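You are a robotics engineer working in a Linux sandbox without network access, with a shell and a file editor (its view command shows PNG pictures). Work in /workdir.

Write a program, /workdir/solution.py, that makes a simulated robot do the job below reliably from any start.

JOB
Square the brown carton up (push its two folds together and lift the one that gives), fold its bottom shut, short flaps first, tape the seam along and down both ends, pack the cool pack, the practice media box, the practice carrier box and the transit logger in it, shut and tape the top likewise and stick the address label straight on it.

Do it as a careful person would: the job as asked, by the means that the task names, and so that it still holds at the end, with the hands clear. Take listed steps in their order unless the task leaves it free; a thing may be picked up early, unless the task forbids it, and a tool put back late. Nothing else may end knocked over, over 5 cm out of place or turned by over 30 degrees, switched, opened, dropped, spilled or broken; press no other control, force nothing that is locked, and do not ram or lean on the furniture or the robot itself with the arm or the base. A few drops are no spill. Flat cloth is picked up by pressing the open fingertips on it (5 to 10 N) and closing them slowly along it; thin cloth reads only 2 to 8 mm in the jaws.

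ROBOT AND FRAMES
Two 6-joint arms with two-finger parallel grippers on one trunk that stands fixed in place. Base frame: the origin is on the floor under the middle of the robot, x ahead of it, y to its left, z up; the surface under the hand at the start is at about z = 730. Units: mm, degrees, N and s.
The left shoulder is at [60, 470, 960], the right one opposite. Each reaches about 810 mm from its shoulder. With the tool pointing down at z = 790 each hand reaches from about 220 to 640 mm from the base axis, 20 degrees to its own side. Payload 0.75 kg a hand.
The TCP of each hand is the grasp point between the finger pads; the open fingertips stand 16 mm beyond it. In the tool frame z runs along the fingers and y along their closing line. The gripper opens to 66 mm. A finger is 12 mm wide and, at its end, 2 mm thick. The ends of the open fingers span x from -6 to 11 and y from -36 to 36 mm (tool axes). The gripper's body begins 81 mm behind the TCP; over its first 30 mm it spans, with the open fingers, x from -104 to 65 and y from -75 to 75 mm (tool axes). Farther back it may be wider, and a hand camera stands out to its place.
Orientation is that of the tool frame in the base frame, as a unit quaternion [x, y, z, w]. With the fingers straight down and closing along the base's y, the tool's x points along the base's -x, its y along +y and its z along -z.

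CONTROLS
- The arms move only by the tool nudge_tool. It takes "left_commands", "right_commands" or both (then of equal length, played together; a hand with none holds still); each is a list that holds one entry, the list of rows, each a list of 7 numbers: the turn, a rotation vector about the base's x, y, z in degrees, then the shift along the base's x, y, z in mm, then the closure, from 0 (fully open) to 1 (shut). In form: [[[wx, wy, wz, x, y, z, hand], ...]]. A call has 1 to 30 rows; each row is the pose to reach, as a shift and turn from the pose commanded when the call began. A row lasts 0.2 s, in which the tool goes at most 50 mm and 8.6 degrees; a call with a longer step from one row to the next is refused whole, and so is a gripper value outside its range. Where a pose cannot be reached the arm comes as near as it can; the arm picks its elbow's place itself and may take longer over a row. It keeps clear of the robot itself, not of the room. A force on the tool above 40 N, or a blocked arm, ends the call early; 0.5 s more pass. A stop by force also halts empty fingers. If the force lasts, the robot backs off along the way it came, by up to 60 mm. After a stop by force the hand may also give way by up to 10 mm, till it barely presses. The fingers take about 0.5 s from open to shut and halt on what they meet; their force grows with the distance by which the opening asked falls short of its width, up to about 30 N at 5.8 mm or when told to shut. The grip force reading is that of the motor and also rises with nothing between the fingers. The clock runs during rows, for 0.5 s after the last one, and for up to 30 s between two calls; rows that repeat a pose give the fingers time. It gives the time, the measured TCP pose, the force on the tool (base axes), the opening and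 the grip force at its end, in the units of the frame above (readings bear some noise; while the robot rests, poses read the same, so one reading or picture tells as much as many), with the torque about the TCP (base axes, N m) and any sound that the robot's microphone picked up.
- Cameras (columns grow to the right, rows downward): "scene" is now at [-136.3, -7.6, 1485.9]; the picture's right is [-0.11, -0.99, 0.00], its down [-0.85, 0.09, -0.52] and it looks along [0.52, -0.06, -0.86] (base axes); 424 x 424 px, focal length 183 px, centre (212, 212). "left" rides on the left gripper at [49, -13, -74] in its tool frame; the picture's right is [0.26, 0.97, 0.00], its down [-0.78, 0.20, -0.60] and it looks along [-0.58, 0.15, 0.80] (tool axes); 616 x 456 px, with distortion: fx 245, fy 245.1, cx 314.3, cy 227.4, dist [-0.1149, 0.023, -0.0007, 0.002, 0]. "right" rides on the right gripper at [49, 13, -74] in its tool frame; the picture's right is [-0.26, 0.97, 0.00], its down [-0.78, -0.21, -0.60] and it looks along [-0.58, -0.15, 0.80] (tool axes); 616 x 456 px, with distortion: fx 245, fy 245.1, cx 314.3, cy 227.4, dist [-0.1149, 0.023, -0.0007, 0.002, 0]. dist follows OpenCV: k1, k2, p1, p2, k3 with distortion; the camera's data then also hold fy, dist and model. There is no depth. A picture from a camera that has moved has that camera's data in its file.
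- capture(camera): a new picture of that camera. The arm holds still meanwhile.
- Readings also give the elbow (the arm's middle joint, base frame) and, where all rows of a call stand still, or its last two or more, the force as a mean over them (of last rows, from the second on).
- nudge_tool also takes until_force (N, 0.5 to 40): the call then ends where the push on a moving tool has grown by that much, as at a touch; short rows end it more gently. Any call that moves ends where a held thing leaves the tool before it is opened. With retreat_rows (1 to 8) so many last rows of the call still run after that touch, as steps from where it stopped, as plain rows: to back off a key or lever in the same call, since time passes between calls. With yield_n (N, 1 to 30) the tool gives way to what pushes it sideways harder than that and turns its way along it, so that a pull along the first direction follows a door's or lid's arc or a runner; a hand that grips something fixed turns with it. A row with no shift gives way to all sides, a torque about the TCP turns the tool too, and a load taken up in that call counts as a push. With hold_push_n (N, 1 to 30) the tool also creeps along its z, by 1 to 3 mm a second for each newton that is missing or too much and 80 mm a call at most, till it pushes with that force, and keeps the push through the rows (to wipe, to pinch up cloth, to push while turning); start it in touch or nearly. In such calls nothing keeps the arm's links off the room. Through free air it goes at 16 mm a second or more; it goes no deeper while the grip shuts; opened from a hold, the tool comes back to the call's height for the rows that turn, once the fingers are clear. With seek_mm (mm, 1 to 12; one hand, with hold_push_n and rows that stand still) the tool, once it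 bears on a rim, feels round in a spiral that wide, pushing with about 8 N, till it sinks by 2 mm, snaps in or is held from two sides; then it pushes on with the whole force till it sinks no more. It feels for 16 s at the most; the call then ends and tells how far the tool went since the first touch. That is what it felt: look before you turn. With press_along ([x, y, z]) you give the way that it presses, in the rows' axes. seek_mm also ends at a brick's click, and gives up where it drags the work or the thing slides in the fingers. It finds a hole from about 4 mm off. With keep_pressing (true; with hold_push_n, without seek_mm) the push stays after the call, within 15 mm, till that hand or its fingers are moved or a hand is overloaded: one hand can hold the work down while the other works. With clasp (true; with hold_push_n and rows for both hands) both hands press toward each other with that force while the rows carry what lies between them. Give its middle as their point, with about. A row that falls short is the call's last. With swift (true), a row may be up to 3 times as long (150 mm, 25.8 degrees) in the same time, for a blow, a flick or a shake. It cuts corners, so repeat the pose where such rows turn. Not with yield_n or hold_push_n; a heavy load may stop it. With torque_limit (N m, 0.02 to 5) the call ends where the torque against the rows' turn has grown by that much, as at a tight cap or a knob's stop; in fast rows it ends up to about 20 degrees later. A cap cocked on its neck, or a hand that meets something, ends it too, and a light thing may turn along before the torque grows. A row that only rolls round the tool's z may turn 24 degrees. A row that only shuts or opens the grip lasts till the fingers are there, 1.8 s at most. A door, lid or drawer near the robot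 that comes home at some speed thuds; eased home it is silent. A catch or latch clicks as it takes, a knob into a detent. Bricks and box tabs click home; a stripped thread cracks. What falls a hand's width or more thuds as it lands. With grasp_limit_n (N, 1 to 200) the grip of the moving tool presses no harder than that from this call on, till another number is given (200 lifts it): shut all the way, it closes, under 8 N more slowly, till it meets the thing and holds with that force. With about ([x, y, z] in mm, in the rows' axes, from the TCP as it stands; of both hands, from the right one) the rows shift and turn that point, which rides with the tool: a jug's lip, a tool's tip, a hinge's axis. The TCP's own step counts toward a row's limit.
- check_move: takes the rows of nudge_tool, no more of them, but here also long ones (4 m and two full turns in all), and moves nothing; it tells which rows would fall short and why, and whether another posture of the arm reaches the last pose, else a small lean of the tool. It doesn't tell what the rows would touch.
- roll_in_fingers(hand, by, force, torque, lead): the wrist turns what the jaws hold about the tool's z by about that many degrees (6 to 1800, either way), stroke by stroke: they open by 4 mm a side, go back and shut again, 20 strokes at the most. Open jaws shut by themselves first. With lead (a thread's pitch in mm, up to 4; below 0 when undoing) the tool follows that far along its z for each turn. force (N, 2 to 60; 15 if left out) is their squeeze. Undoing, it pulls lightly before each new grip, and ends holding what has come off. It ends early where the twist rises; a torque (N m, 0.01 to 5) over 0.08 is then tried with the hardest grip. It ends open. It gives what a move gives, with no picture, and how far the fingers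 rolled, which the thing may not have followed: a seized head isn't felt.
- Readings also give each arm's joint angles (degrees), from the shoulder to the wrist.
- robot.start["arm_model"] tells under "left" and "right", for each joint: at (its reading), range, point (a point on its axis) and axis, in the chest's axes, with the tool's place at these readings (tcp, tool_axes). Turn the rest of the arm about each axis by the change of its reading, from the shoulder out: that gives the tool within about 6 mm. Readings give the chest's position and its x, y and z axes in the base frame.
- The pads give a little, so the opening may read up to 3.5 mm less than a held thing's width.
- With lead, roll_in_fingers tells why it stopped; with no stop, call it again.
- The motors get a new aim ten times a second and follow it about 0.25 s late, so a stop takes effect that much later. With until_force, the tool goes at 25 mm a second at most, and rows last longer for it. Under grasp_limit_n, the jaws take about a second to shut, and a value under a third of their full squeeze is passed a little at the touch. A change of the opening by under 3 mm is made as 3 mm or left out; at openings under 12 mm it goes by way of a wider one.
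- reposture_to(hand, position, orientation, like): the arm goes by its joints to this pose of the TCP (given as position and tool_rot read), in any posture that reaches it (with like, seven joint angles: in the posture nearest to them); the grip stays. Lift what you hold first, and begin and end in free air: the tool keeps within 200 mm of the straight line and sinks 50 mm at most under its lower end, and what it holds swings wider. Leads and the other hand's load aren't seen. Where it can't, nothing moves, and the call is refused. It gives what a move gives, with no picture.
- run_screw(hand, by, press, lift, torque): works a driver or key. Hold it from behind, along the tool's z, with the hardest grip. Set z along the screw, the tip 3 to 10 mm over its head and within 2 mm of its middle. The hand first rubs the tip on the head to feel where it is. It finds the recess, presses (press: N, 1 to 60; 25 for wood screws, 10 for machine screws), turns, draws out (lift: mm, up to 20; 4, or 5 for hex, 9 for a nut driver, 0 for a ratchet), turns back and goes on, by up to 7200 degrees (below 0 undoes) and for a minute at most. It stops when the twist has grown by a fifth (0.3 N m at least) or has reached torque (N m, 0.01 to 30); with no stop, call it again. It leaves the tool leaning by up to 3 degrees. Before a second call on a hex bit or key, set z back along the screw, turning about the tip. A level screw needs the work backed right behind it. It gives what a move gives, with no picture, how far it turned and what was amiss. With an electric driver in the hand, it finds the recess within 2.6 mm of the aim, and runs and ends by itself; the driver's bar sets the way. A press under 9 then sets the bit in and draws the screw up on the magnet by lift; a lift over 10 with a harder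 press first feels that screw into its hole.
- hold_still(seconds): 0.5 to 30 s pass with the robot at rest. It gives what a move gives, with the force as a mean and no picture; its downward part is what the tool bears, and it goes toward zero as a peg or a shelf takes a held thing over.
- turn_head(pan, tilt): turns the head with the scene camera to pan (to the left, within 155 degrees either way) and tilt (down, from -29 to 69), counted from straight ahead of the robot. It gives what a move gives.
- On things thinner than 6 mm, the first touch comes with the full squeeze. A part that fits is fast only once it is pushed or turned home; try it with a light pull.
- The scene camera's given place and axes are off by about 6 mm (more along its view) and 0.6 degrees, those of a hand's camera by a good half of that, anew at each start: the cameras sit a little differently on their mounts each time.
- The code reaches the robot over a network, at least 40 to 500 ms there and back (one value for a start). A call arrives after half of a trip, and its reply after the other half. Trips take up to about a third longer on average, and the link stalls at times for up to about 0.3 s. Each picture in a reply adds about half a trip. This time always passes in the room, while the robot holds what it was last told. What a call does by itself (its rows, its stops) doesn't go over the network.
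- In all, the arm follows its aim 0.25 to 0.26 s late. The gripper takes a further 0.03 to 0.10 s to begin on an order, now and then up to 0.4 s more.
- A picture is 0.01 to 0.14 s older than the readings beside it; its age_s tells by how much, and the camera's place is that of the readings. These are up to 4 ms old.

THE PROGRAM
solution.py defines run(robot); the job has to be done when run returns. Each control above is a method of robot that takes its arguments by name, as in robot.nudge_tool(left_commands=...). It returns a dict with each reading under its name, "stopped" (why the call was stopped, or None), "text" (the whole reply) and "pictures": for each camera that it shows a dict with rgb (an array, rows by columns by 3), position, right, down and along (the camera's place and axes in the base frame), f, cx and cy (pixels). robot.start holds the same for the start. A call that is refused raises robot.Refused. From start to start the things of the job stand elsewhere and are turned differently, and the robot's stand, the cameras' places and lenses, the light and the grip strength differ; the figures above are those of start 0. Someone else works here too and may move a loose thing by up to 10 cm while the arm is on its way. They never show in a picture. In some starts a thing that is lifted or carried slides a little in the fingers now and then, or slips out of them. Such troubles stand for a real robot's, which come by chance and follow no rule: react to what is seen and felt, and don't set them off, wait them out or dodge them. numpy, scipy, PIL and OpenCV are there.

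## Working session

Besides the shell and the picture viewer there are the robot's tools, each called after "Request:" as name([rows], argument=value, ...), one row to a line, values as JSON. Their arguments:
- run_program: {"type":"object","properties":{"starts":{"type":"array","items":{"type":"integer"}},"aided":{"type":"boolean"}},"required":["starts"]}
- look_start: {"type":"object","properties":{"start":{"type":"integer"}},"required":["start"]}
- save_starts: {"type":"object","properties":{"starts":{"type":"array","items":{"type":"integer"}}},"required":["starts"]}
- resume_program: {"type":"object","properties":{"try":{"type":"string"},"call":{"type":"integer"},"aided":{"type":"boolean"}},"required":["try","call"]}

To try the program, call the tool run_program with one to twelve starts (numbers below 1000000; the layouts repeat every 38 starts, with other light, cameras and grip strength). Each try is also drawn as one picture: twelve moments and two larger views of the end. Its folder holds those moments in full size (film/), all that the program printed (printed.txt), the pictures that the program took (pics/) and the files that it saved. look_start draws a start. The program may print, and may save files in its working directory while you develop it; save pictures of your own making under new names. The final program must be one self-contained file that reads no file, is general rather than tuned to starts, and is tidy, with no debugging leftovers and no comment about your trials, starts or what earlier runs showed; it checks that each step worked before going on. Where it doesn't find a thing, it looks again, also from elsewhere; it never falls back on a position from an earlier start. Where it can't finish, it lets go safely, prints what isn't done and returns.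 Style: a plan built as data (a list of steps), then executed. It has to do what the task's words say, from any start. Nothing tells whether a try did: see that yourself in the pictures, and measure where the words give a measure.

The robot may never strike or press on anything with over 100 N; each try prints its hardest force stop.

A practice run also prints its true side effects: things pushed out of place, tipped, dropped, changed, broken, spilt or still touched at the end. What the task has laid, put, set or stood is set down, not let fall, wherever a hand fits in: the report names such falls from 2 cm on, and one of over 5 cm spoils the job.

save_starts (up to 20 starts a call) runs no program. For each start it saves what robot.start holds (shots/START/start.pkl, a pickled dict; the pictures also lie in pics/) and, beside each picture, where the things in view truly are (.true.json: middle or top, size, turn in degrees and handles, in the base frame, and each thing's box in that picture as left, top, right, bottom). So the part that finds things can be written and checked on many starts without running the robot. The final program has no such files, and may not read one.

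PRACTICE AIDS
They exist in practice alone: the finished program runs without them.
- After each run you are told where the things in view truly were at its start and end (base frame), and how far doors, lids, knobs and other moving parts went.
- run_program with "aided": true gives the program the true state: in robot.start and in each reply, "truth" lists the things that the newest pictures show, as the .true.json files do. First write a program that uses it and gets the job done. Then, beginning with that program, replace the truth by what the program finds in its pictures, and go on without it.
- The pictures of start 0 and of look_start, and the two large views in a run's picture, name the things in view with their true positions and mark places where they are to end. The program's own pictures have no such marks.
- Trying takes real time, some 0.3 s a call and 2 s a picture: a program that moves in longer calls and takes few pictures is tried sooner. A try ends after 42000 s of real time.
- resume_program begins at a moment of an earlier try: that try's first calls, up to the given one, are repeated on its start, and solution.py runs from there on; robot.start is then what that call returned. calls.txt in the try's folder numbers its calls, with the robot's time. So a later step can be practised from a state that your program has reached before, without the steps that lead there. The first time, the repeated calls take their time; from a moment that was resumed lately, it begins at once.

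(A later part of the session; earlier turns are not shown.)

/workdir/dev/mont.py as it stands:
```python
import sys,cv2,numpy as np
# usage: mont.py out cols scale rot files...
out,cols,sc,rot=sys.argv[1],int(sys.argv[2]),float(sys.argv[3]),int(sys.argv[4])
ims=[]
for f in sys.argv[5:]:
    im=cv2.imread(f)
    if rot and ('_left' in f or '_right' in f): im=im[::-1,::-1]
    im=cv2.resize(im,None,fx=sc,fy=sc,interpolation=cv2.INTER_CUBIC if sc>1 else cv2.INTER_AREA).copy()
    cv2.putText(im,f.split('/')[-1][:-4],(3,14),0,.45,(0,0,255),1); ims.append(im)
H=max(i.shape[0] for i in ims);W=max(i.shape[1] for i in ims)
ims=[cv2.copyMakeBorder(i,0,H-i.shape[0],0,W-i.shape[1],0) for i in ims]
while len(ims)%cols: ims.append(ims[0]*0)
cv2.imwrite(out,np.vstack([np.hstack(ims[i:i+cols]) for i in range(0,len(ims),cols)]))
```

Request:
run_program(starts=[363,364,365,366,367,368,369,370,371,372,373,374])

```text
start 363: the program ran to its end; ended at 1014 s after 691 calls; force stops 0; side effects: none; picture: runs/134_start363/film.png
truly, at the start (base frame, mm): brown carton middle [391.0, 13.0, 732.0], turned -93.0 degrees; cool pack middle [278.0, 208.0, 742.0], turned 27.0 degrees; brown carton inside top [346.0, 15.0, 808.0], turned -93.0 degrees; practice media box middle [323.0, 412.0, 749.0], turned 23.0 degrees; practice carrier box middle [503.0, 214.0, 743.0], turned 67.0 degrees; transit logger middle [249.0, 313.0, 739.0], turned -22.0 degrees; address label middle [441.0, -488.0, 806.0], turned -93.0 degrees; brown carton back wall middle [382.0, -137.0, 741.0], turned to 178.0 degrees (shut 90.0, open 0.0); brown carton back bottom flap middle [293.0, -132.0, 741.0], turned to 0.0 degrees (shut 90.0, open 0.0); brown carton back top flap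 middle [471.0, -142.0, 741.0], turned to 0.0 degrees (shut 90.0, open 0.0); brown carton front bottom flap middle [302.0, 18.0, 732.0], turned to 0.0 degrees (shut 90.0, open 0.0); brown carton left wall middle [393.0, 48.0, 738.0], turned to 2.0 degrees (shut 90.0, open 0.0); brown carton left bottom flap middle [308.0, 53.0, 738.0], turned to 0.0 degrees (shut 90.0, open 0.0); brown carton front top flap middle [479.0, 8.0, 732.0], turned to 0.0 degrees (shut 90.0, open 0.0); brown carton left top flap middle [477.0, 43.0, 738.0], turned to 0.0 degrees (shut 90.0, open 0.0); blue tape gun middle [452.0, -321.0, 759.0], turned 2.0 degrees
truly, at the end (base frame, mm): brown carton middle [495.0, -81.0, 782.0], turned -68.0 degrees; address label middle [419.0, -119.0, 835.0], turned 21.0 degrees; label feeder middle [467.0, -489.0, 767.0], turned -93.0 degrees; blue tape gun middle [454.0, -323.0, 759.0], turned 0.0 degrees; brown carton right top flap middle [452.0, -179.0, 829.0], turned to 89.9 degrees (shut 90.0, open 0.0); brown carton right wall middle [467.0, -214.0, 782.0], turned to 89.8 degrees (shut 90.0, open 0.0); brown carton back top flap middle [389.0, -125.0, 833.0], turned to 90.3 degrees (shut 90.0, open 0.0); brown carton back wall middle [353.0, -140.0, 782.0], turned to 90.2 degrees (shut 90.0, open 0.0); brown carton front top flap middle [460.0, -96.0, 833.0], turned to 90.3 degrees (shut 90.0, open 0.0); brown carton left wall middle [382.0, -7.0, 782.0], turned to 89.8 degrees (shut 90.0, open 0.0); brown carton left top flap middle [396.0, -42.0, 829.0], turned to 89.9 degrees (shut 90.0, open 0.0)
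truly, parts that move: brown carton back wall turns from 90 (shut) to 0 (open) degrees: 178 at the start, 45 to 178 on the way, 90.2 at the end; brown carton back bottom flap turns from 90 (shut) to 0 (open) degrees: 0 at the start, 0 to 90.3 on the way, 90 at the end; brown carton back top flap turns from 90 (shut) to 0 (open) degrees: 0 at the start, -32.3 to 90.3 on the way, 90.3 at the end; brown carton front bottom flap turns from 90 (shut) to 0 (open) degrees: 0 at the start, 0 to 90.3 on the way, 90 at the end; brown carton left wall turns from 90 (shut) to 0 (open) degrees: 2 at the start, 2 to 135 on the way, 89.8 at the end; brown carton left bottom flap turns from 90 (shut) to 0 (open) degrees: 0 at the start, 0 to 108.9 on the way, 89.7 at the end; brown carton front top flap turns from 90 (shut) to 0 (open) degrees: 0 at the start, -43.3 to 90.3 on the way, 90.3 at the end; brown carton left top flap turns from 90 (shut) to 0 (open) degrees: 0 at the start, 0 to 113.9 on the way, 89.9 at the end
Done.

start 364: the program ran to its end; ended at 1068 s after 726 calls; force stops 1, the hardest at 40 N; side effects: none; picture: runs/134_start364/film.png
truly, at the start (base frame, mm): brown carton middle [464.0, 22.0, 732.0], turned -81.0 degrees; cool pack middle [269.0, 207.0, 742.0], turned 177.0 degrees; brown carton inside top [420.0, 15.0, 808.0], turned -81.0 degrees; practice media box middle [262.0, 331.0, 749.0], turned -89.0 degrees; practice carrier box middle [477.0, 273.0, 743.0], turned -3.0 degrees; transit logger middle [495.0, 408.0, 739.0], turned 112.0 degrees; address label middle [344.0, -499.0, 806.0], turned -118.0 degrees; brown carton back bottom flap middle [399.0, -140.0, 741.0], turned to 0.0 degrees (shut 90.0,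 open 0.0); brown carton front bottom flap middle [376.0, 9.0, 732.0], turned to 0.0 degrees (shut 90.0, open 0.0); brown carton left bottom flap middle [375.0, 44.0, 738.0], turned to 0.0 degrees (shut 90.0, open 0.0); brown carton back wall middle [487.0, -126.0, 741.0], turned to 178.0 degrees (shut 90.0, open 0.0); brown carton left wall middle [459.0, 57.0, 738.0], turned to 2.0 degrees (shut 90.0, open 0.0); brown carton back top flap middle [574.0, -113.0, 741.0], turned to 0.0 degrees (shut 90.0, open 0.0); brown carton front top flap middle [552.0, 35.0, 732.0], turned to 0.0 degrees (shut 90.0, open 0.0); brown carton left top flap middle [543.0, 70.0, 738.0], turned to 0.0 degrees (shut 90.0, open 0.0); blue tape gun middle [390.0, -343.0, 759.0], turned 4.0 degrees
truly, at the end (base frame, mm): brown carton middle [499.0, -84.0, 782.0], turned -67.0 degrees; address label middle [416.0, -122.0, 835.0], turned 23.0 degrees; label feeder middle [367.0, -511.0, 767.0], turned -118.0 degrees; blue tape gun middle [394.0, -341.0, 759.0], turned 4.0 degrees; brown carton right top flap middle [458.0, -184.0, 829.0], turned to 89.9 degrees (shut 90.0, open 0.0); brown carton right wall middle [473.0, -219.0, 782.0], turned to 89.0 degrees (shut 90.0, open 0.0); brown carton back top flap middle [394.0, -133.0, 833.0], turned to 90.3 degrees (shut 90.0, open 0.0); brown carton back wall middle [359.0, -148.0, 782.0], turned to 91.0 degrees (shut 90.0, open 0.0); brown carton front top flap middle [464.0, -99.0, 833.0], turned to 90.2 degrees (shut 90.0, open 0.0); brown carton left wall middle [384.0, -13.0, 782.0], turned to 89.0 degrees (shut 90.0, open 0.0); brown carton left top flap middle [400.0, -48.0, 829.0], turned to 89.9 degrees (shut 90.0, open 0.0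)
truly, parts that move: brown carton back bottom flap turns from 90 (shut) to 0 (open) degrees: 0 at the start, -0.1 to 90.3 on the way, 90 at the end; brown carton front bottom flap turns from 90 (shut) to 0 (open) degrees: 0 at the start, 0 to 90.3 on the way, 90 at the end; brown carton left bottom flap turns from 90 (shut) to 0 (open) degrees: 0 at the start, 0 to 108.7 on the way, 89.7 at the end; brown carton back wall turns from 90 (shut) to 0 (open) degrees: 178 at the start, 45 to 178 on the way, 91 at the end; brown carton left wall turns from 90 (shut) to 0 (open) degrees: 2 at the start, 2 to 135 on the way, 89 at the end; brown carton back top flap turns from 90 (shut) to 0 (open) degrees: 0 at the start, -31.8 to 90.3 on the way, 90.3 at the end; brown carton front top flap turns from 90 (shut) to 0 (open) degrees: 0 at the start, -41.3 to 90.3 on the way, 90.2 at the end; brown carton left top flap turns from 90 (shut) to 0 (open) degrees: 0 at the start, 0 to 109.6 on the way, 89.9 at the end
putting the tape gun back: stopped in row 2 (right hand): the force on the tool passed its limit at 40 N
Done.

start 365: the program ran to its end; ended at 1702 s after 1021 calls; force stops 0; side effects: none; picture: runs/134_start365/film.png
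truly, at the start (base frame, mm): brown carton middle [366.0, -2.0, 732.0], turned -76.0 degrees; cool pack middle [326.0, 301.0, 742.0], turned 176.0 degrees; brown carton inside top [322.0, -12.0, 808.0], turned -76.0 degrees; practice media box middle [282.0, 417.0, 749.0], turned -34.0 degrees; practice carrier box middle [442.0, 245.0, 743.0], turned -88.0 degrees; transit logger middle [491.0, 416.0, 739.0], turned -123.0 degrees; address label middle [359.0, -508.0, 806.0], turned -89.0 degrees; brown carton back wall middle [401.0, -147.0, 741.0], turned to 178.0 degrees (shut 90.0, open 0.0); brown carton back bottom flap middle [315.0, -168.0, 741.0], turned to 0.0 degrees (shut 90.0, open 0.0); brown carton front bottom flap middle [279.0, -23.0, 732.0], turned to 0.0 degrees (shut 90.0, open 0.0); brown carton left wall middle [357.0, 33.0, 738.0], turned to 2.0 degrees (shut 90.0, open 0.0); brown carton left bottom flap middle [275.0, 12.0, 738.0], turned to 0.0 degrees (shut 90.0, open 0.0); brown carton back top flap middle [488.0, -126.0, 741.0], turned to 0.0 degrees (shut 90.0, open 0.0); brown carton front top flap middle [452.0, 20.0, 732.0], turned to 0.0 degrees (shut 90.0, open 0.0); brown carton left top flap middle [440.0, 53.0, 738.0], turned to 0.0 degrees (shut 90.0, open 0.0); blue tape gun middle [441.0, -344.0, 759.0], turned 7.0 degrees
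truly, at the end (base frame, mm): brown carton middle [493.0, -82.0, 782.0], turned -68.0 degrees; address label middle [409.0, -122.0, 835.0], turned 22.0 degrees; label feeder middle [385.0, -508.0, 767.0], turned -89.0 degrees; blue tape gun middle [447.0, -344.0, 759.0], turned 6.0 degrees; brown carton right top flap middle [450.0, -181.0, 829.0], turned to 90.0 degrees (shut 90.0, open 0.0); brown carton right wall middle [465.0, -216.0, 782.0], turned to 88.3 degrees (shut 90.0, open 0.0); brown carton back top flap middle [388.0, -130.0, 833.0], turned to 90.3 degrees (shut 90.0, open 0.0); brown carton back wall middle [352.0, -144.0, 782.0], turned to 91.7 degrees (shut 90.0, open 0.0); brown carton front top flap middle [457.0, -96.0, 833.0], turned to 90.3 degrees (shut 90.0, open 0.0); brown carton left wall middle [380.0, -10.0, 782.0], turned to 88.3 degrees (shut 90.0, open 0.0); brown carton left top flap middle [395.0, -44.0, 829.0], turned to 90.0 degrees (shut 90.0, open 0.0)
truly, parts that move: brown carton back wall turns from 90 (shut) to 0 (open) degrees: 178 at the start, 45 to 178 on the way, 91.7 at the end; brown carton back bottom flap turns from 90 (shut) to 0 (open) degrees: 0 at the start, 0 to 90.3 on the way, 90 at the end; brown carton front bottom flap turns from 90 (shut) to 0 (open) degrees: 0 at the start, 0 to 90.3 on the way, 90 at the end; brown carton left wall turns from 90 (shut) to 0 (open) degrees: 2 at the start, 2 to 135 on the way, 88.3 at the end; brown carton left bottom flap turns from 90 (shut) to 0 (open) degrees: 0 at the start, 0 to 108.6 on the way, 89.7 at the end; brown carton back top flap turns from 90 (shut) to 0 (open) degrees: 0 at the start, -31.2 to 90.3 on the way, 90.3 at the end; brown carton front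 top flap turns from 90 (shut) to 0 (open) degrees: 0 at the start, -44.8 to 90.3 on the way, 90.3 at the end; brown carton left top flap turns from 90 (shut) to 0 (open) degrees: 0 at the start, -0.1 to 109.5 on the way, 90 at the end
open the flat carton: neither fold gave
tape the bottom: no tape comes off the gun
Done.

start 366: the program ran to its end; ended at 1435 s after 741 calls; force stops 0; side effects: none; picture: runs/134_start366/film.png
truly, at the start (base frame, mm): brown carton middle [358.0, -41.0, 732.0], turned -89.0 degrees; cool pack middle [442.0, 398.0, 742.0], turned 79.0 degrees; brown carton inside top [313.0, -42.0, 808.0], turned -89.0 degrees; practice media box middle [337.0, 340.0, 749.0], turned -36.0 degrees; practice carrier box middle [420.0, 201.0, 743.0], turned -82.0 degrees; transit logger middle [536.0, 204.0, 739.0], turned 126.0 degrees; address label middle [431.0, -587.0, 806.0], turned -77.0 degrees; brown carton back wall middle [360.0, -191.0, 741.0], turned to 178.0 degrees (shut 90.0, open 0.0); brown carton back top flap middle [449.0, -189.0, 741.0], turned to 0.0 degrees (shut 90.0, open 0.0); brown carton front top flap middle [447.0, -40.0, 732.0], turned to 0.0 degrees (shut 90.0, open 0.0); brown carton left wall middle [358.0, -6.0, 738.0], turned to 2.0 degrees (shut 90.0, open 0.0); brown carton left top flap middle [442.0, -4.0, 738.0], turned to 0.0 degrees (shut 90.0, open 0.0); brown carton back bottom flap middle [272.0, -192.0, 741.0], turned to 0.0 degrees (shut 90.0, open 0.0); brown carton front bottom flap middle [269.0, -42.0, 732.0], turned to 0.0 degrees (shut 90.0, open 0.0); brown carton left bottom flap middle [273.0, -7.0, 738.0], turned to 0.0 degrees (shut 90.0, open 0.0);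 blue tape gun middle [520.0, -396.0, 759.0], turned 0.0 degrees
truly, at the end (base frame, mm): brown carton middle [498.0, -83.0, 782.0], turned -67.0 degrees; address label middle [413.0, -116.0, 835.0], turned 22.0 degrees; label feeder middle [456.0, -582.0, 767.0], turned -77.0 degrees; blue tape gun middle [525.0, -399.0, 759.0], turned 0.0 degrees; brown carton right top flap middle [456.0, -181.0, 829.0], turned to 90.0 degrees (shut 90.0, open 0.0); brown carton right wall middle [470.0, -216.0, 782.0], turned to 89.5 degrees (shut 90.0, open 0.0); brown carton back top flap middle [392.0, -129.0, 833.0], turned to 90.3 degrees (shut 90.0, open 0.0); brown carton back wall middle [357.0, -143.0, 782.0], turned to 90.5 degrees (shut 90.0, open 0.0); brown carton front top flap middle [463.0, -98.0, 833.0], turned to 90.2 degrees (shut 90.0, open 0.0); brown carton left wall middle [384.0, -10.0, 782.0], turned to 89.5 degrees (shut 90.0, open 0.0); brown carton left top flap middle [399.0, -45.0, 829.0], turned to 90.0 degrees (shut 90.0, open 0.0)
truly, parts that move: brown carton back wall turns from 90 (shut) to 0 (open) degrees: 178 at the start, 45 to 178 on the way, 90.5 at the end; brown carton back top flap turns from 90 (shut) to 0 (open) degrees: 0 at the start, -29.2 to 90.3 on the way, 90.3 at the end; brown carton front top flap turns from 90 (shut) to 0 (open) degrees: 0 at the start, -38.5 to 90.3 on the way, 90.2 at the end; brown carton left wall turns from 90 (shut) to 0 (open) degrees: 2 at the start, 2 to 135 on the way, 89.5 at the end; brown carton left top flap turns from 90 (shut) to 0 (open) degrees: 0 at the start, 0 to 111.7 on the way, 90 at the end; brown carton back bottom flap turns from 90 (shut) to 0 (open) degrees: 0 at the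 start, -0.4 to 90.3 on the way, 90 at the end; brown carton front bottom flap turns from 90 (shut) to 0 (open) degrees: 0 at the start, -0.2 to 90.3 on the way, 90 at the end; brown carton left bottom flap turns from 90 (shut) to 0 (open) degrees: 0 at the start, 0 to 110.3 on the way, 89.7 at the end
open the flat carton: the carton has stayed flat
Done.

start 367: the program ran to its end; ended at 1138 s after 704 calls; force stops 0; side effects: none; picture: runs/134_start367/film.png
truly, at the start (base frame, mm): brown carton middle [473.0, 9.0, 732.0], turned -90.0 degrees; cool pack middle [311.0, 175.0, 742.0], turned 89.0 degrees; brown carton inside top [428.0, 9.0, 808.0], turned -90.0 degrees; practice media box middle [330.0, 405.0, 749.0], turned -133.0 degrees; practice carrier box middle [454.0, 227.0, 743.0], turned 139.0 degrees; transit logger middle [593.0, 303.0, 739.0], turned 6.0 degrees; address label middle [473.0, -538.0, 806.0], turned -96.0 degrees; brown carton back bottom flap middle [383.0, -141.0, 741.0], turned to 0.0 degrees (shut 90.0, open 0.0); brown carton back wall middle [472.0, -141.0, 741.0], turned to 178.0 degrees (shut 90.0, open 0.0); brown carton front bottom flap middle [384.0, 9.0, 732.0], turned to 0.0 degrees (shut 90.0, open 0.0); brown carton left bottom flap middle [388.0, 44.0, 738.0], turned to 0.0 degrees (shut 90.0, open 0.0); brown carton left wall middle [473.0, 44.0, 738.0], turned to 2.0 degrees (shut 90.0, open 0.0); blue tape gun middle [417.0, -346.0, 759.0], turned 9.0 degrees; brown carton back top flap middle [561.0, -141.0, 741.0], turned to 0.0 degrees (shut 90.0, open 0.0); brown carton left top flap middle [558.0, 44.0, 738.0], turned to 0.0 degrees (shut 90.0, open 0.0); brown carton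 front top flap middle [561.0, 9.0, 732.0], turned to 0.0 degrees (shut 90.0, open 0.0)
truly, at the end (base frame, mm): brown carton middle [496.0, -89.0, 782.0], turned -67.0 degrees; address label middle [410.0, -128.0, 835.0], turned 22.0 degrees; label feeder middle [499.0, -541.0, 767.0], turned -96.0 degrees; blue tape gun middle [421.0, -343.0, 759.0], turned 8.0 degrees; brown carton right top flap middle [454.0, -187.0, 829.0], turned to 90.0 degrees (shut 90.0, open 0.0); brown carton right wall middle [468.0, -222.0, 782.0], turned to 89.7 degrees (shut 90.0, open 0.0); brown carton back top flap middle [390.0, -134.0, 833.0], turned to 90.3 degrees (shut 90.0, open 0.0); brown carton back wall middle [355.0, -149.0, 782.0], turned to 90.3 degrees (shut 90.0, open 0.0); brown carton front top flap middle [461.0, -104.0, 833.0], turned to 90.3 degrees (shut 90.0, open 0.0); brown carton left wall middle [382.0, -16.0, 782.0], turned to 89.7 degrees (shut 90.0, open 0.0); brown carton left top flap middle [397.0, -51.0, 829.0], turned to 90.0 degrees (shut 90.0, open 0.0)
truly, parts that move: brown carton back bottom flap turns from 90 (shut) to 0 (open) degrees: 0 at the start, 0 to 90.3 on the way, 90 at the end; brown carton back wall turns from 90 (shut) to 0 (open) degrees: 178 at the start, 45 to 178 on the way, 90.3 at the end; brown carton front bottom flap turns from 90 (shut) to 0 (open) degrees: 0 at the start, 0 to 90.3 on the way, 90 at the end; brown carton left bottom flap turns from 90 (shut) to 0 (open) degrees: 0 at the start, 0 to 108.9 on the way, 89.7 at the end; brown carton left wall turns from 90 (shut) to 0 (open) degrees: 2 at the start, 2 to 135 on the way, 89.7 at the end; brown carton back top flap turns from 90 (shut) to 0 (open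) degrees: 0 at the start, -31.8 to 90.3 on the way, 90.3 at the end; brown carton left top flap turns from 90 (shut) to 0 (open) degrees: 0 at the start, 0 to 112.5 on the way, 90 at the end; brown carton front top flap turns from 90 (shut) to 0 (open) degrees: 0 at the start, -40.6 to 90.3 on the way, 90.3 at the end
Done.

start 368: the program ran to its end; ended at 1470 s after 848 calls; force stops 0; side effects: none; picture: runs/134_start368/film.png
truly, at the start (base frame, mm): brown carton middle [357.0, -13.0, 732.0], turned -111.0 degrees; cool pack middle [511.0, 271.0, 742.0], turned 74.0 degrees; brown carton inside top [316.0, 3.0, 808.0], turned -111.0 degrees; practice media box middle [246.0, 290.0, 749.0], turned -65.0 degrees; practice carrier box middle [378.0, 310.0, 743.0], turned -31.0 degrees; transit logger middle [353.0, 428.0, 739.0], turned 170.0 degrees; address label middle [268.0, -515.0, 806.0], turned -107.0 degrees; brown carton left wall middle [370.0, 20.0, 738.0], turned to 2.0 degrees (shut 90.0, open 0.0); brown carton left top flap middle [449.0, -10.0, 738.0], turned to 0.0 degrees (shut 90.0, open 0.0); brown carton front top flap middle [440.0, -45.0, 732.0], turned to 0.0 degrees (shut 90.0, open 0.0); brown carton left bottom flap middle [291.0, 50.0, 738.0], turned to 0.0 degrees (shut 90.0, open 0.0); brown carton front bottom flap middle [274.0, 19.0, 732.0], turned to 0.0 degrees (shut 90.0, open 0.0); brown carton back wall middle [304.0, -153.0, 741.0], turned to 178.0 degrees (shut 90.0, open 0.0); brown carton back top flap middle [386.0, -185.0, 741.0], turned to 0.0 degrees (shut 90.0, open 0.0); brown carton back bottom flap middle [221.0, -121.0, 741.0], turned to 0.0 degrees (shut 90.0, open 0.0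); blue tape gun middle [399.0, -346.0, 759.0], turned 8.0 degrees
truly, at the end (base frame, mm): brown carton middle [501.0, -87.0, 782.0], turned -67.0 degrees; address label middle [415.0, -125.0, 835.0], turned 23.0 degrees; label feeder middle [293.0, -523.0, 767.0], turned -107.0 degrees; blue tape gun middle [400.0, -343.0, 759.0], turned 8.0 degrees; brown carton right top flap middle [459.0, -188.0, 829.0], turned to 89.9 degrees (shut 90.0, open 0.0); brown carton right wall middle [476.0, -223.0, 782.0], turned to 87.7 degrees (shut 90.0, open 0.0); brown carton back top flap middle [397.0, -138.0, 833.0], turned to 90.2 degrees (shut 90.0, open 0.0); brown carton back wall middle [362.0, -153.0, 782.0], turned to 92.3 degrees (shut 90.0, open 0.0); brown carton front top flap middle [466.0, -102.0, 833.0], turned to 90.2 degrees (shut 90.0, open 0.0); brown carton left wall middle [387.0, -18.0, 782.0], turned to 87.7 degrees (shut 90.0, open 0.0); brown carton left top flap middle [403.0, -52.0, 829.0], turned to 89.9 degrees (shut 90.0, open 0.0)
truly, parts that move: brown carton left wall turns from 90 (shut) to 0 (open) degrees: 2 at the start, 2 to 135 on the way, 87.7 at the end; brown carton left top flap turns from 90 (shut) to 0 (open) degrees: 0 at the start, 0 to 109.2 on the way, 89.9 at the end; brown carton front top flap turns from 90 (shut) to 0 (open) degrees: 0 at the start, -41.7 to 90.3 on the way, 90.2 at the end; brown carton left bottom flap turns from 90 (shut) to 0 (open) degrees: 0 at the start, 0 to 108.3 on the way, 89.7 at the end; brown carton front bottom flap turns from 90 (shut) to 0 (open) degrees: 0 at the start, 0 to 90.3 on the way, 90 at the end; brown carton back wall turns from 90 (shut) to 0 (open) degrees: 178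 at the start, 45 to 178 on the way, 92.3 at the end; brown carton back top flap turns from 90 (shut) to 0 (open) degrees: 0 at the start, -31.2 to 90.3 on the way, 90.2 at the end; brown carton back bottom flap turns from 90 (shut) to 0 (open) degrees: 0 at the start, 0 to 90.3 on the way, 90 at the end
tape the bottom: no tape comes off the gun
Done.

start 369: the program ran to its end; ended at 1131 s after 750 calls; force stops 0; side effects: none; picture: runs/134_start369/film.png
truly, at the start (base frame, mm): brown carton middle [395.0, 19.0, 732.0], turned -99.0 degrees; cool pack middle [409.0, 184.0, 742.0], turned -6.0 degrees; brown carton inside top [351.0, 26.0, 808.0], turned -99.0 degrees; practice media box middle [448.0, 347.0, 749.0], turned 178.0 degrees; practice carrier box middle [329.0, 415.0, 743.0], turned -33.0 degrees; transit logger middle [528.0, 241.0, 739.0], turned 103.0 degrees; address label middle [301.0, -574.0, 806.0], turned -92.0 degrees; brown carton back wall middle [372.0, -129.0, 741.0], turned to 178.0 degrees (shut 90.0, open 0.0); brown carton back bottom flap middle [285.0, -115.0, 741.0], turned to 0.0 degrees (shut 90.0, open 0.0); brown carton front bottom flap middle [307.0, 33.0, 732.0], turned to 0.0 degrees (shut 90.0, open 0.0); brown carton left wall middle [401.0, 54.0, 738.0], turned to 2.0 degrees (shut 90.0, open 0.0); brown carton back top flap middle [460.0, -142.0, 741.0], turned to 0.0 degrees (shut 90.0, open 0.0); brown carton left bottom flap middle [317.0, 67.0, 738.0], turned to 0.0 degrees (shut 90.0, open 0.0); brown carton front top flap middle [483.0, 6.0, 732.0], turned to 0.0 degrees (shut 90.0, open 0.0); brown carton left top flap middle [484.0, 41.0, 738.0], turned to 0.0 degrees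 (shut 90.0, open 0.0); blue tape gun middle [461.0, -363.0, 759.0], turned 5.0 degrees
truly, at the end (base frame, mm): brown carton middle [497.0, -86.0, 782.0], turned -68.0 degrees; address label middle [416.0, -126.0, 835.0], turned 23.0 degrees; label feeder middle [327.0, -575.0, 767.0], turned -92.0 degrees; blue tape gun middle [468.0, -363.0, 759.0], turned 5.0 degrees; brown carton right top flap middle [453.0, -187.0, 829.0], turned to 89.9 degrees (shut 90.0, open 0.0); brown carton right wall middle [468.0, -221.0, 782.0], turned to 87.5 degrees (shut 90.0, open 0.0); brown carton back top flap middle [392.0, -135.0, 833.0], turned to 90.3 degrees (shut 90.0, open 0.0); brown carton back wall middle [357.0, -149.0, 782.0], turned to 92.5 degrees (shut 90.0, open 0.0); brown carton front top flap middle [461.0, -100.0, 833.0], turned to 90.2 degrees (shut 90.0, open 0.0); brown carton left wall middle [385.0, -14.0, 782.0], turned to 87.5 degrees (shut 90.0, open 0.0); brown carton left top flap middle [401.0, -49.0, 829.0], turned to 89.9 degrees (shut 90.0, open 0.0)
truly, parts that move: brown carton back wall turns from 90 (shut) to 0 (open) degrees: 178 at the start, 45 to 178 on the way, 92.5 at the end; brown carton back bottom flap turns from 90 (shut) to 0 (open) degrees: 0 at the start, 0 to 90.3 on the way, 90 at the end; brown carton front bottom flap turns from 90 (shut) to 0 (open) degrees: 0 at the start, 0 to 90.3 on the way, 90 at the end; brown carton left wall turns from 90 (shut) to 0 (open) degrees: 2 at the start, 2 to 135 on the way, 87.5 at the end; brown carton back top flap turns from 90 (shut) to 0 (open) degrees: 0 at the start, -33.3 to 90.3 on the way, 90.3 at the end; brown carton left bottom flap turns from 90 (shut) to 0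 (open) degrees: 0 at the start, 0 to 108.6 on the way, 89.7 at the end; brown carton front top flap turns from 90 (shut) to 0 (open) degrees: 0 at the start, -43.6 to 90.3 on the way, 90.2 at the end; brown carton left top flap turns from 90 (shut) to 0 (open) degrees: 0 at the start, 0 to 111.1 on the way, 89.9 at the end
open the flat carton: neither fold gave
Done.

start 370: the program ran to its end; ended at 1254 s after 719 calls; force stops 0; side effects: none; picture: runs/134_start370/film.png
truly, at the start (base frame, mm): cool pack middle [353.0, 200.0, 742.0], turned -110.0 degrees; brown carton inside top [378.0, -3.0, 808.0], turned -94.0 degrees; practice media box middle [357.0, 353.0, 749.0], turned -164.0 degrees; practice carrier box middle [550.0, 193.0, 743.0], turned -131.0 degrees; transit logger middle [547.0, 308.0, 739.0], turned 32.0 degrees; address label middle [365.0, -590.0, 806.0], turned -60.0 degrees; brown carton back bottom flap middle [322.0, -149.0, 741.0], turned to 0.0 degrees (shut 90.0, open 0.0); brown carton back wall middle [410.0, -156.0, 741.0], turned to 178.0 degrees (shut 90.0, open 0.0); brown carton front bottom flap middle [333.0, 1.0, 732.0], turned to 0.0 degrees (shut 90.0, open 0.0); brown carton left bottom flap middle [340.0, 35.0, 738.0], turned to 0.0 degrees (shut 90.0, open 0.0); brown carton left wall middle [425.0, 29.0, 738.0], turned to 2.0 degrees (shut 90.0, open 0.0); brown carton back top flap middle [499.0, -163.0, 741.0], turned to 0.0 degrees (shut 90.0, open 0.0); brown carton front top flap middle [511.0, -13.0, 732.0], turned to 0.0 degrees (shut 90.0, open 0.0); brown carton left top flap middle [509.0, 22.0, 738.0], turned to 0.0 degrees (shut 90.0, open 0.0); carton leaflet middle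 [713.0, -32.0, 863.0], turned -90.0 degrees
truly, at the end (base frame, mm): brown carton middle [492.0, -87.0, 782.0], turned -69.0 degrees; address label middle [406.0, -110.0, 835.0], turned 22.0 degrees; label feeder middle [387.0, -577.0, 767.0], turned -59.0 degrees; blue tape gun middle [559.0, -411.0, 759.0], turned 2.0 degrees; brown carton right top flap middle [446.0, -184.0, 829.0], turned to 89.9 degrees (shut 90.0, open 0.0); brown carton right wall middle [460.0, -220.0, 782.0], turned to 88.8 degrees (shut 90.0, open 0.0); brown carton back top flap middle [385.0, -131.0, 833.0], turned to 90.2 degrees (shut 90.0, open 0.0); brown carton back wall middle [349.0, -144.0, 782.0], turned to 91.2 degrees (shut 90.0, open 0.0); brown carton front top flap middle [456.0, -100.0, 833.0], turned to 90.2 degrees (shut 90.0, open 0.0); brown carton left wall middle [380.0, -11.0, 782.0], turned to 88.8 degrees (shut 90.0, open 0.0); brown carton left top flap middle [395.0, -46.0, 829.0], turned to 89.9 degrees (shut 90.0, open 0.0)
truly, parts that move: brown carton back bottom flap turns from 90 (shut) to 0 (open) degrees: 0 at the start, 0 to 90.3 on the way, 90 at the end; brown carton back wall turns from 90 (shut) to 0 (open) degrees: 178 at the start, 45 to 178 on the way, 91.2 at the end; brown carton front bottom flap turns from 90 (shut) to 0 (open) degrees: 0 at the start, -1.6 to 90.3 on the way, 90 at the end; brown carton left bottom flap turns from 90 (shut) to 0 (open) degrees: 0 at the start, 0 to 109.4 on the way, 89.7 at the end; brown carton left wall turns from 90 (shut) to 0 (open) degrees: 2 at the start, 2 to 135 on the way, 88.8 at the end; brown carton back top flap turns from 90 (shut) to 0 (open) degrees: 0 at the start, -30.5 to 90.3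 on the way, 90.2 at the end; brown carton front top flap turns from 90 (shut) to 0 (open) degrees: 0 at the start, -41.2 to 90.3 on the way, 90.2 at the end; brown carton left top flap turns from 90 (shut) to 0 (open) degrees: 0 at the start, 0 to 109.4 on the way, 89.9 at the end
open the flat carton: the carton has stayed flat
Done.

start 371: the program ran to its end; ended at 1065 s after 729 calls; force stops 0; side effects: none; picture: runs/134_start371/film.png
truly, at the start (base frame, mm): brown carton middle [415.0, -19.0, 732.0], turned -79.0 degrees; cool pack middle [342.0, 149.0, 742.0], turned -174.0 degrees; brown carton inside top [372.0, -28.0, 808.0], turned -79.0 degrees; practice media box middle [539.0, 380.0, 749.0], turned 63.0 degrees; practice carrier box middle [595.0, 198.0, 743.0], turned -178.0 degrees; transit logger middle [428.0, 376.0, 739.0], turned 137.0 degrees; address label middle [451.0, -553.0, 806.0], turned -90.0 degrees; brown carton left wall middle [409.0, 15.0, 738.0], turned to 2.0 degrees (shut 90.0, open 0.0); brown carton left top flap middle [492.0, 32.0, 738.0], turned to 0.0 degrees (shut 90.0, open 0.0); brown carton left bottom flap middle [325.0, -1.0, 738.0], turned to 0.0 degrees (shut 90.0, open 0.0); brown carton front bottom flap middle [328.0, -36.0, 732.0], turned to 0.0 degrees (shut 90.0, open 0.0); brown carton back bottom flap middle [357.0, -183.0, 741.0], turned to 0.0 degrees (shut 90.0, open 0.0); brown carton back wall middle [444.0, -166.0, 741.0], turned to 178.0 degrees (shut 90.0, open 0.0); brown carton front top flap middle [503.0, -2.0, 732.0], turned to 0.0 degrees (shut 90.0, open 0.0); brown carton back top flap middle [532.0, -149.0, 741.0], turned to 0.0 degrees (shut 90.0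, open 0.0); blue tape gun middle [441.0, -365.0, 759.0], turned 13.0 degrees
truly, at the end (base frame, mm): brown carton middle [491.0, -91.0, 782.0], turned -68.0 degrees; address label middle [403.0, -126.0, 835.0], turned 22.0 degrees; label feeder middle [477.0, -553.0, 767.0], turned -90.0 degrees; blue tape gun middle [446.0, -367.0, 759.0], turned 15.0 degrees; brown carton right top flap middle [447.0, -190.0, 829.0], turned to 90.0 degrees (shut 90.0, open 0.0); brown carton right wall middle [462.0, -225.0, 782.0], turned to 88.2 degrees (shut 90.0, open 0.0); brown carton back top flap middle [385.0, -137.0, 833.0], turned to 90.3 degrees (shut 90.0, open 0.0); brown carton back wall middle [350.0, -151.0, 782.0], turned to 91.8 degrees (shut 90.0, open 0.0); brown carton front top flap middle [456.0, -105.0, 833.0], turned to 90.3 degrees (shut 90.0, open 0.0); brown carton left wall middle [379.0, -17.0, 782.0], turned to 88.2 degrees (shut 90.0, open 0.0); brown carton left top flap middle [394.0, -52.0, 829.0], turned to 90.0 degrees (shut 90.0, open 0.0)
truly, parts that move: brown carton left wall turns from 90 (shut) to 0 (open) degrees: 2 at the start, 2 to 135 on the way, 88.2 at the end; brown carton left top flap turns from 90 (shut) to 0 (open) degrees: 0 at the start, 0 to 109.8 on the way, 90 at the end; brown carton left bottom flap turns from 90 (shut) to 0 (open) degrees: 0 at the start, 0 to 108.6 on the way, 89.7 at the end; brown carton front bottom flap turns from 90 (shut) to 0 (open) degrees: 0 at the start, 0 to 90.3 on the way, 90 at the end; brown carton back bottom flap turns from 90 (shut) to 0 (open) degrees: 0 at the start, -0.1 to 90.3 on the way, 90 at the end; brown carton back wall turns from 90 (shut) to 0 (open) degrees: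 178 at the start, 45 to 178 on the way, 91.8 at the end; brown carton front top flap turns from 90 (shut) to 0 (open) degrees: 0 at the start, -39.7 to 90.3 on the way, 90.3 at the end; brown carton back top flap turns from 90 (shut) to 0 (open) degrees: 0 at the start, -30.4 to 90.3 on the way, 90.3 at the end
Done.

start 372: the program ran to its end; ended at 1057 s after 669 calls; force stops 0; side effects: none; picture: runs/134_start372/film.png
truly, at the start (base frame, mm): brown carton middle [420.0, 35.0, 732.0], turned -90.0 degrees; cool pack middle [374.0, 303.0, 742.0], turned 80.0 degrees; brown carton inside top [375.0, 35.0, 808.0], turned -90.0 degrees; practice media box middle [291.0, 429.0, 749.0], turned 129.0 degrees; practice carrier box middle [455.0, 250.0, 743.0], turned -93.0 degrees; transit logger middle [501.0, 384.0, 739.0], turned -140.0 degrees; address label middle [375.0, -485.0, 806.0], turned -90.0 degrees; brown carton back bottom flap middle [331.0, -115.0, 741.0], turned to 0.0 degrees (shut 90.0, open 0.0); brown carton front bottom flap middle [331.0, 35.0, 732.0], turned to 0.0 degrees (shut 90.0, open 0.0); brown carton back wall middle [420.0, -115.0, 741.0], turned to 178.0 degrees (shut 90.0, open 0.0); brown carton left bottom flap middle [335.0, 70.0, 738.0], turned to 0.0 degrees (shut 90.0, open 0.0); brown carton left wall middle [420.0, 70.0, 738.0], turned to 2.0 degrees (shut 90.0, open 0.0); brown carton back top flap middle [509.0, -115.0, 741.0], turned to 0.0 degrees (shut 90.0, open 0.0); brown carton front top flap middle [509.0, 35.0, 732.0], turned to 0.0 degrees (shut 90.0, open 0.0); brown carton left top flap middle [505.0, 70.0, 738.0], turned to 0.0 degrees (shut 90.0, open 0.0); blue tape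 gun middle [444.0, -341.0, 759.0], turned 10.0 degrees
truly, at the end (base frame, mm): brown carton middle [490.0, -85.0, 782.0], turned -68.0 degrees; address label middle [413.0, -121.0, 835.0], turned 22.0 degrees; label feeder middle [401.0, -486.0, 767.0], turned -89.0 degrees; blue tape gun middle [450.0, -345.0, 759.0], turned 8.0 degrees; brown carton right top flap middle [445.0, -185.0, 829.0], turned to 89.9 degrees (shut 90.0, open 0.0); brown carton right wall middle [461.0, -220.0, 782.0], turned to 87.6 degrees (shut 90.0, open 0.0); brown carton back top flap middle [385.0, -133.0, 833.0], turned to 90.2 degrees (shut 90.0, open 0.0); brown carton back wall middle [349.0, -147.0, 782.0], turned to 92.4 degrees (shut 90.0, open 0.0); brown carton front top flap middle [454.0, -99.0, 833.0], turned to 90.2 degrees (shut 90.0, open 0.0); brown carton left wall middle [378.0, -12.0, 782.0], turned to 87.6 degrees (shut 90.0, open 0.0); brown carton left top flap middle [393.0, -47.0, 829.0], turned to 89.9 degrees (shut 90.0, open 0.0)
truly, parts that move: brown carton back bottom flap turns from 90 (shut) to 0 (open) degrees: 0 at the start, 0 to 90.3 on the way, 90 at the end; brown carton front bottom flap turns from 90 (shut) to 0 (open) degrees: 0 at the start, 0 to 90.3 on the way, 90 at the end; brown carton back wall turns from 90 (shut) to 0 (open) degrees: 178 at the start, 45 to 178 on the way, 92.4 at the end; brown carton left bottom flap turns from 90 (shut) to 0 (open) degrees: 0 at the start, 0 to 108.6 on the way, 89.7 at the end; brown carton left wall turns from 90 (shut) to 0 (open) degrees: 2 at the start, 2 to 135 on the way, 87.6 at the end; brown carton back top flap turns from 90 (shut) to 0 (open) degrees: 0 at the start, -33.4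 to 90.3 on the way, 90.2 at the end; brown carton front top flap turns from 90 (shut) to 0 (open) degrees: 0 at the start, -40.6 to 90.3 on the way, 90.2 at the end; brown carton left top flap turns from 90 (shut) to 0 (open) degrees: 0 at the start, 0 to 109.4 on the way, 89.9 at the end
Done.

start 373: the program ran to its end; ended at 1321 s after 735 calls; force stops 0; side effects: none; picture: runs/134_start373/film.png
truly, at the start (base frame, mm): brown carton middle [446.0, -13.0, 732.0], turned -97.0 degrees; cool pack middle [336.0, 221.0, 742.0], turned 61.0 degrees; brown carton inside top [402.0, -7.0, 808.0], turned -97.0 degrees; practice media box middle [285.0, 379.0, 749.0], turned 23.0 degrees; practice carrier box middle [530.0, 168.0, 743.0], turned 90.0 degrees; transit logger middle [547.0, 302.0, 739.0], turned -100.0 degrees; address label middle [375.0, -535.0, 806.0], turned -90.0 degrees; brown carton back wall middle [428.0, -161.0, 741.0], turned to 178.0 degrees (shut 90.0, open 0.0); brown carton back bottom flap middle [340.0, -151.0, 741.0], turned to 0.0 degrees (shut 90.0, open 0.0); brown carton back top flap middle [517.0, -172.0, 741.0], turned to 0.0 degrees (shut 90.0, open 0.0); brown carton front bottom flap middle [358.0, -2.0, 732.0], turned to 0.0 degrees (shut 90.0, open 0.0); brown carton left wall middle [451.0, 22.0, 738.0], turned to 2.0 degrees (shut 90.0, open 0.0); brown carton left bottom flap middle [366.0, 32.0, 738.0], turned to 0.0 degrees (shut 90.0, open 0.0); brown carton front top flap middle [535.0, -23.0, 732.0], turned to 0.0 degrees (shut 90.0, open 0.0); brown carton left top flap middle [535.0, 12.0, 738.0], turned to 0.0 degrees (shut 90.0, open 0.0); blue tape gun middle [444.0, -391.0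, 759.0], turned 10.0 degrees
truly, at the end (base frame, mm): brown carton middle [489.0, -86.0, 782.0], turned -68.0 degrees; address label middle [405.0, -120.0, 835.0], turned 22.0 degrees; label feeder middle [401.0, -535.0, 767.0], turned -90.0 degrees; blue tape gun middle [447.0, -391.0, 759.0], turned 8.0 degrees; brown carton right top flap middle [445.0, -186.0, 829.0], turned to 89.9 degrees (shut 90.0, open 0.0); brown carton right wall middle [460.0, -221.0, 782.0], turned to 87.6 degrees (shut 90.0, open 0.0); brown carton back top flap middle [384.0, -134.0, 833.0], turned to 90.2 degrees (shut 90.0, open 0.0); brown carton back wall middle [349.0, -149.0, 782.0], turned to 92.4 degrees (shut 90.0, open 0.0); brown carton front top flap middle [454.0, -100.0, 833.0], turned to 90.2 degrees (shut 90.0, open 0.0); brown carton left wall middle [377.0, -14.0, 782.0], turned to 87.6 degrees (shut 90.0, open 0.0); brown carton left top flap middle [393.0, -48.0, 829.0], turned to 89.9 degrees (shut 90.0, open 0.0)
truly, parts that move: brown carton back wall turns from 90 (shut) to 0 (open) degrees: 178 at the start, 45 to 178 on the way, 92.4 at the end; brown carton back bottom flap turns from 90 (shut) to 0 (open) degrees: 0 at the start, 0 to 90.3 on the way, 90 at the end; brown carton back top flap turns from 90 (shut) to 0 (open) degrees: 0 at the start, -30.7 to 90.3 on the way, 90.2 at the end; brown carton front bottom flap turns from 90 (shut) to 0 (open) degrees: 0 at the start, 0 to 90.3 on the way, 90 at the end; brown carton left wall turns from 90 (shut) to 0 (open) degrees: 2 at the start, 2 to 135 on the way, 87.6 at the end; brown carton left bottom flap turns from 90 (shut) to 0 (open) degrees: 0 at the start, 0 to 108.6 on the way, 89.7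 at the end; brown carton front top flap turns from 90 (shut) to 0 (open) degrees: 0 at the start, -41.5 to 90.3 on the way, 90.2 at the end; brown carton left top flap turns from 90 (shut) to 0 (open) degrees: 0 at the start, 0 to 112.5 on the way, 89.9 at the end
open the flat carton: neither fold gave
Done.

start 374: the program ran to its end; ended at 1203 s after 800 calls; force stops 0; side effects: none; picture: runs/134_start374/film.png
truly, at the start (base frame, mm): brown carton middle [452.0, -38.0, 732.0], turned -71.0 degrees; cool pack middle [338.0, 183.0, 742.0], turned 123.0 degrees; brown carton inside top [410.0, -53.0, 808.0], turned -71.0 degrees; practice media box middle [309.0, 393.0, 749.0], turned -27.0 degrees; practice carrier box middle [573.0, 231.0, 743.0], turned 62.0 degrees; transit logger middle [483.0, 305.0, 739.0], turned -95.0 degrees; address label middle [444.0, -567.0, 806.0], turned -83.0 degrees; brown carton left bottom flap middle [361.0, -33.0, 738.0], turned to 0.0 degrees (shut 90.0, open 0.0); brown carton front bottom flap middle [368.0, -67.0, 732.0], turned to 0.0 degrees (shut 90.0, open 0.0); brown carton back bottom flap middle [418.0, -209.0, 741.0], turned to 0.0 degrees (shut 90.0, open 0.0); brown carton left wall middle [441.0, -5.0, 738.0], turned to 2.0 degrees (shut 90.0, open 0.0); brown carton back wall middle [502.0, -180.0, 741.0], turned to 178.0 degrees (shut 90.0, open 0.0); brown carton left top flap middle [521.0, 23.0, 738.0], turned to 0.0 degrees (shut 90.0, open 0.0); brown carton front top flap middle [536.0, -9.0, 732.0], turned to 0.0 degrees (shut 90.0, open 0.0); brown carton back top flap middle [586.0, -150.0, 741.0], turned to 0.0 degrees (shut 90.0, open 0.0); blue tape gun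 middle [444.0, -412.0, 759.0], turned -1.0 degrees
truly, at the end (base frame, mm): brown carton middle [490.0, -86.0, 782.0], turned -67.0 degrees; address label middle [404.0, -118.0, 835.0], turned 21.0 degrees; blue tape gun middle [447.0, -413.0, 759.0], turned -1.0 degrees; label feeder middle [470.0, -564.0, 767.0], turned -83.0 degrees; brown carton right top flap middle [447.0, -185.0, 829.0], turned to 89.9 degrees (shut 90.0, open 0.0); brown carton right wall middle [463.0, -220.0, 782.0], turned to 88.5 degrees (shut 90.0, open 0.0); brown carton back top flap middle [385.0, -134.0, 833.0], turned to 90.2 degrees (shut 90.0, open 0.0); brown carton back wall middle [350.0, -148.0, 782.0], turned to 91.5 degrees (shut 90.0, open 0.0); brown carton front top flap middle [455.0, -100.0, 833.0], turned to 90.2 degrees (shut 90.0, open 0.0); brown carton left wall middle [376.0, -14.0, 782.0], turned to 88.5 degrees (shut 90.0, open 0.0); brown carton left top flap middle [392.0, -49.0, 829.0], turned to 89.9 degrees (shut 90.0, open 0.0)
truly, parts that move: brown carton left bottom flap turns from 90 (shut) to 0 (open) degrees: 0 at the start, 0 to 108.7 on the way, 89.7 at the end; brown carton front bottom flap turns from 90 (shut) to 0 (open) degrees: 0 at the start, 0 to 90.3 on the way, 90 at the end; brown carton back bottom flap turns from 90 (shut) to 0 (open) degrees: 0 at the start, -0.3 to 90.3 on the way, 90 at the end; brown carton left wall turns from 90 (shut) to 0 (open) degrees: 2 at the start, 2 to 135 on the way, 88.5 at the end; brown carton back wall turns from 90 (shut) to 0 (open) degrees: 178 at the start, 45 to 178 on the way, 91.5 at the end; brown carton left top flap turns from 90 (shut) to 0 (open) degrees: 0 at the start, 0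 to 109.6 on the way, 89.9 at the end; brown carton front top flap turns from 90 (shut) to 0 (open) degrees: 0 at the start, -41.5 to 90.3 on the way, 90.2 at the end; brown carton back top flap turns from 90 (shut) to 0 (open) degrees: 0 at the start, -29.9 to 90.3 on the way, 90.2 at the end
open the flat carton: neither fold gave
Done.
```

```bash
cd /workdir && ls runs/134_start363 runs/134_start363/film | head -40; ls runs/134_start363/pics | wc -l; cat tmp/bs.py; cat tmp/mont.py
```

```text
runs/134_start363:
calls.txt
film
film.png
pics
printed.txt
solution.py

runs/134_start363/film:
00_0s.png
01_141s.png
02_292s.png
03_465s.png
04_546s.png
05_612s.png
06_702s.png
07_756s.png
08_769s.png
09_898s.png
10_949s.png
11_1014s.png
548
exec(open('/workdir/tmp/vb.py').read())
import re
def bare_looks(run):
    V=views(run); L=open(f'/workdir/runs/{run}/log.txt').read().splitlines(); out=[]
    for i,l in enumerate(L):
        if l.startswith('  bare'):
            n=int(L[i-2].split()[0]); ns=[n+1,n+2,n+3]
            later=[k for k in V if k>n+3]
            m=re.match(r'  box \[(.*?)\] s(-?\d+)',L[i-1]); 
            out.append((ns,l,L[i-1]))
    return V,out
def refit(vs):
    box,ag=vs[0].box.fitted(vs,**dict.fromkeys(FLAPS,24)); return box
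def show(items):
    rows=[]
    for run,k in items:
        V,out=bare_looks(run); ns,l,b=out[k]; vs=load(V,*ns); print(run,ns,l,b); box=refit(vs); ims=[]
        for v in vs:
            P=v.project(box.lid.world(corners((-80,-120,-60),(80,120,0)))); lo=np.maximum(P.min(0)-5,0).astype(int); hi=(P.max(0)+5).astype(int)
            crop=v.rgb[lo[1]:hi[1],lo[0]:hi[0]]; s=min(520/crop.shape[1],340/crop.shape[0]); im=cv2.resize(crop,None,fx=s,fy=s,interpolation=cv2.INTER_CUBIC)
            for y in range(-102,103,24):
                for x in (-38,-12,12,38):
                    p=(v.project(box.lid.world([[x,y,0]]))[0]-lo+.5)*s; cv2.circle(im,(int(p[0]),int(p[1])),1,(0,0,255),-1)
            if v.camera.name!='scene': im=im[::-1,::-1]
            ims.append(np.pad(im,((0,342-im.shape[0]),(0,522-im.shape[1]),(0,0))))
        rows.append(np.hstack(ims))
    Image.fromarray(np.vstack(rows)).save('/workdir/tmp/m.png')
if __name__=='__main__': show([('132_start350',0),('132_start350',1),('132_start344',4)])
import sys,numpy as np,cv2
from PIL import Image
run=sys.argv[1]; ims=[]
for n in sys.argv[2:]:
    im=np.array(Image.open(f'/workdir/runs/{run}/pics/{n}.png').convert('RGB'))
    if 'scene' in n: im=cv2.resize(im[230:424,130:392],(616,456),interpolation=cv2.INTER_CUBIC)
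    else: im=im[::-1,::-1]
    ims.append(im)
while len(ims)%3: ims.append(ims[0]*0)
Image.fromarray(np.vstack([np.hstack(ims[i:i+3]) for i in range(0,len(ims),3)])).save('/workdir/tmp/m.png')
```

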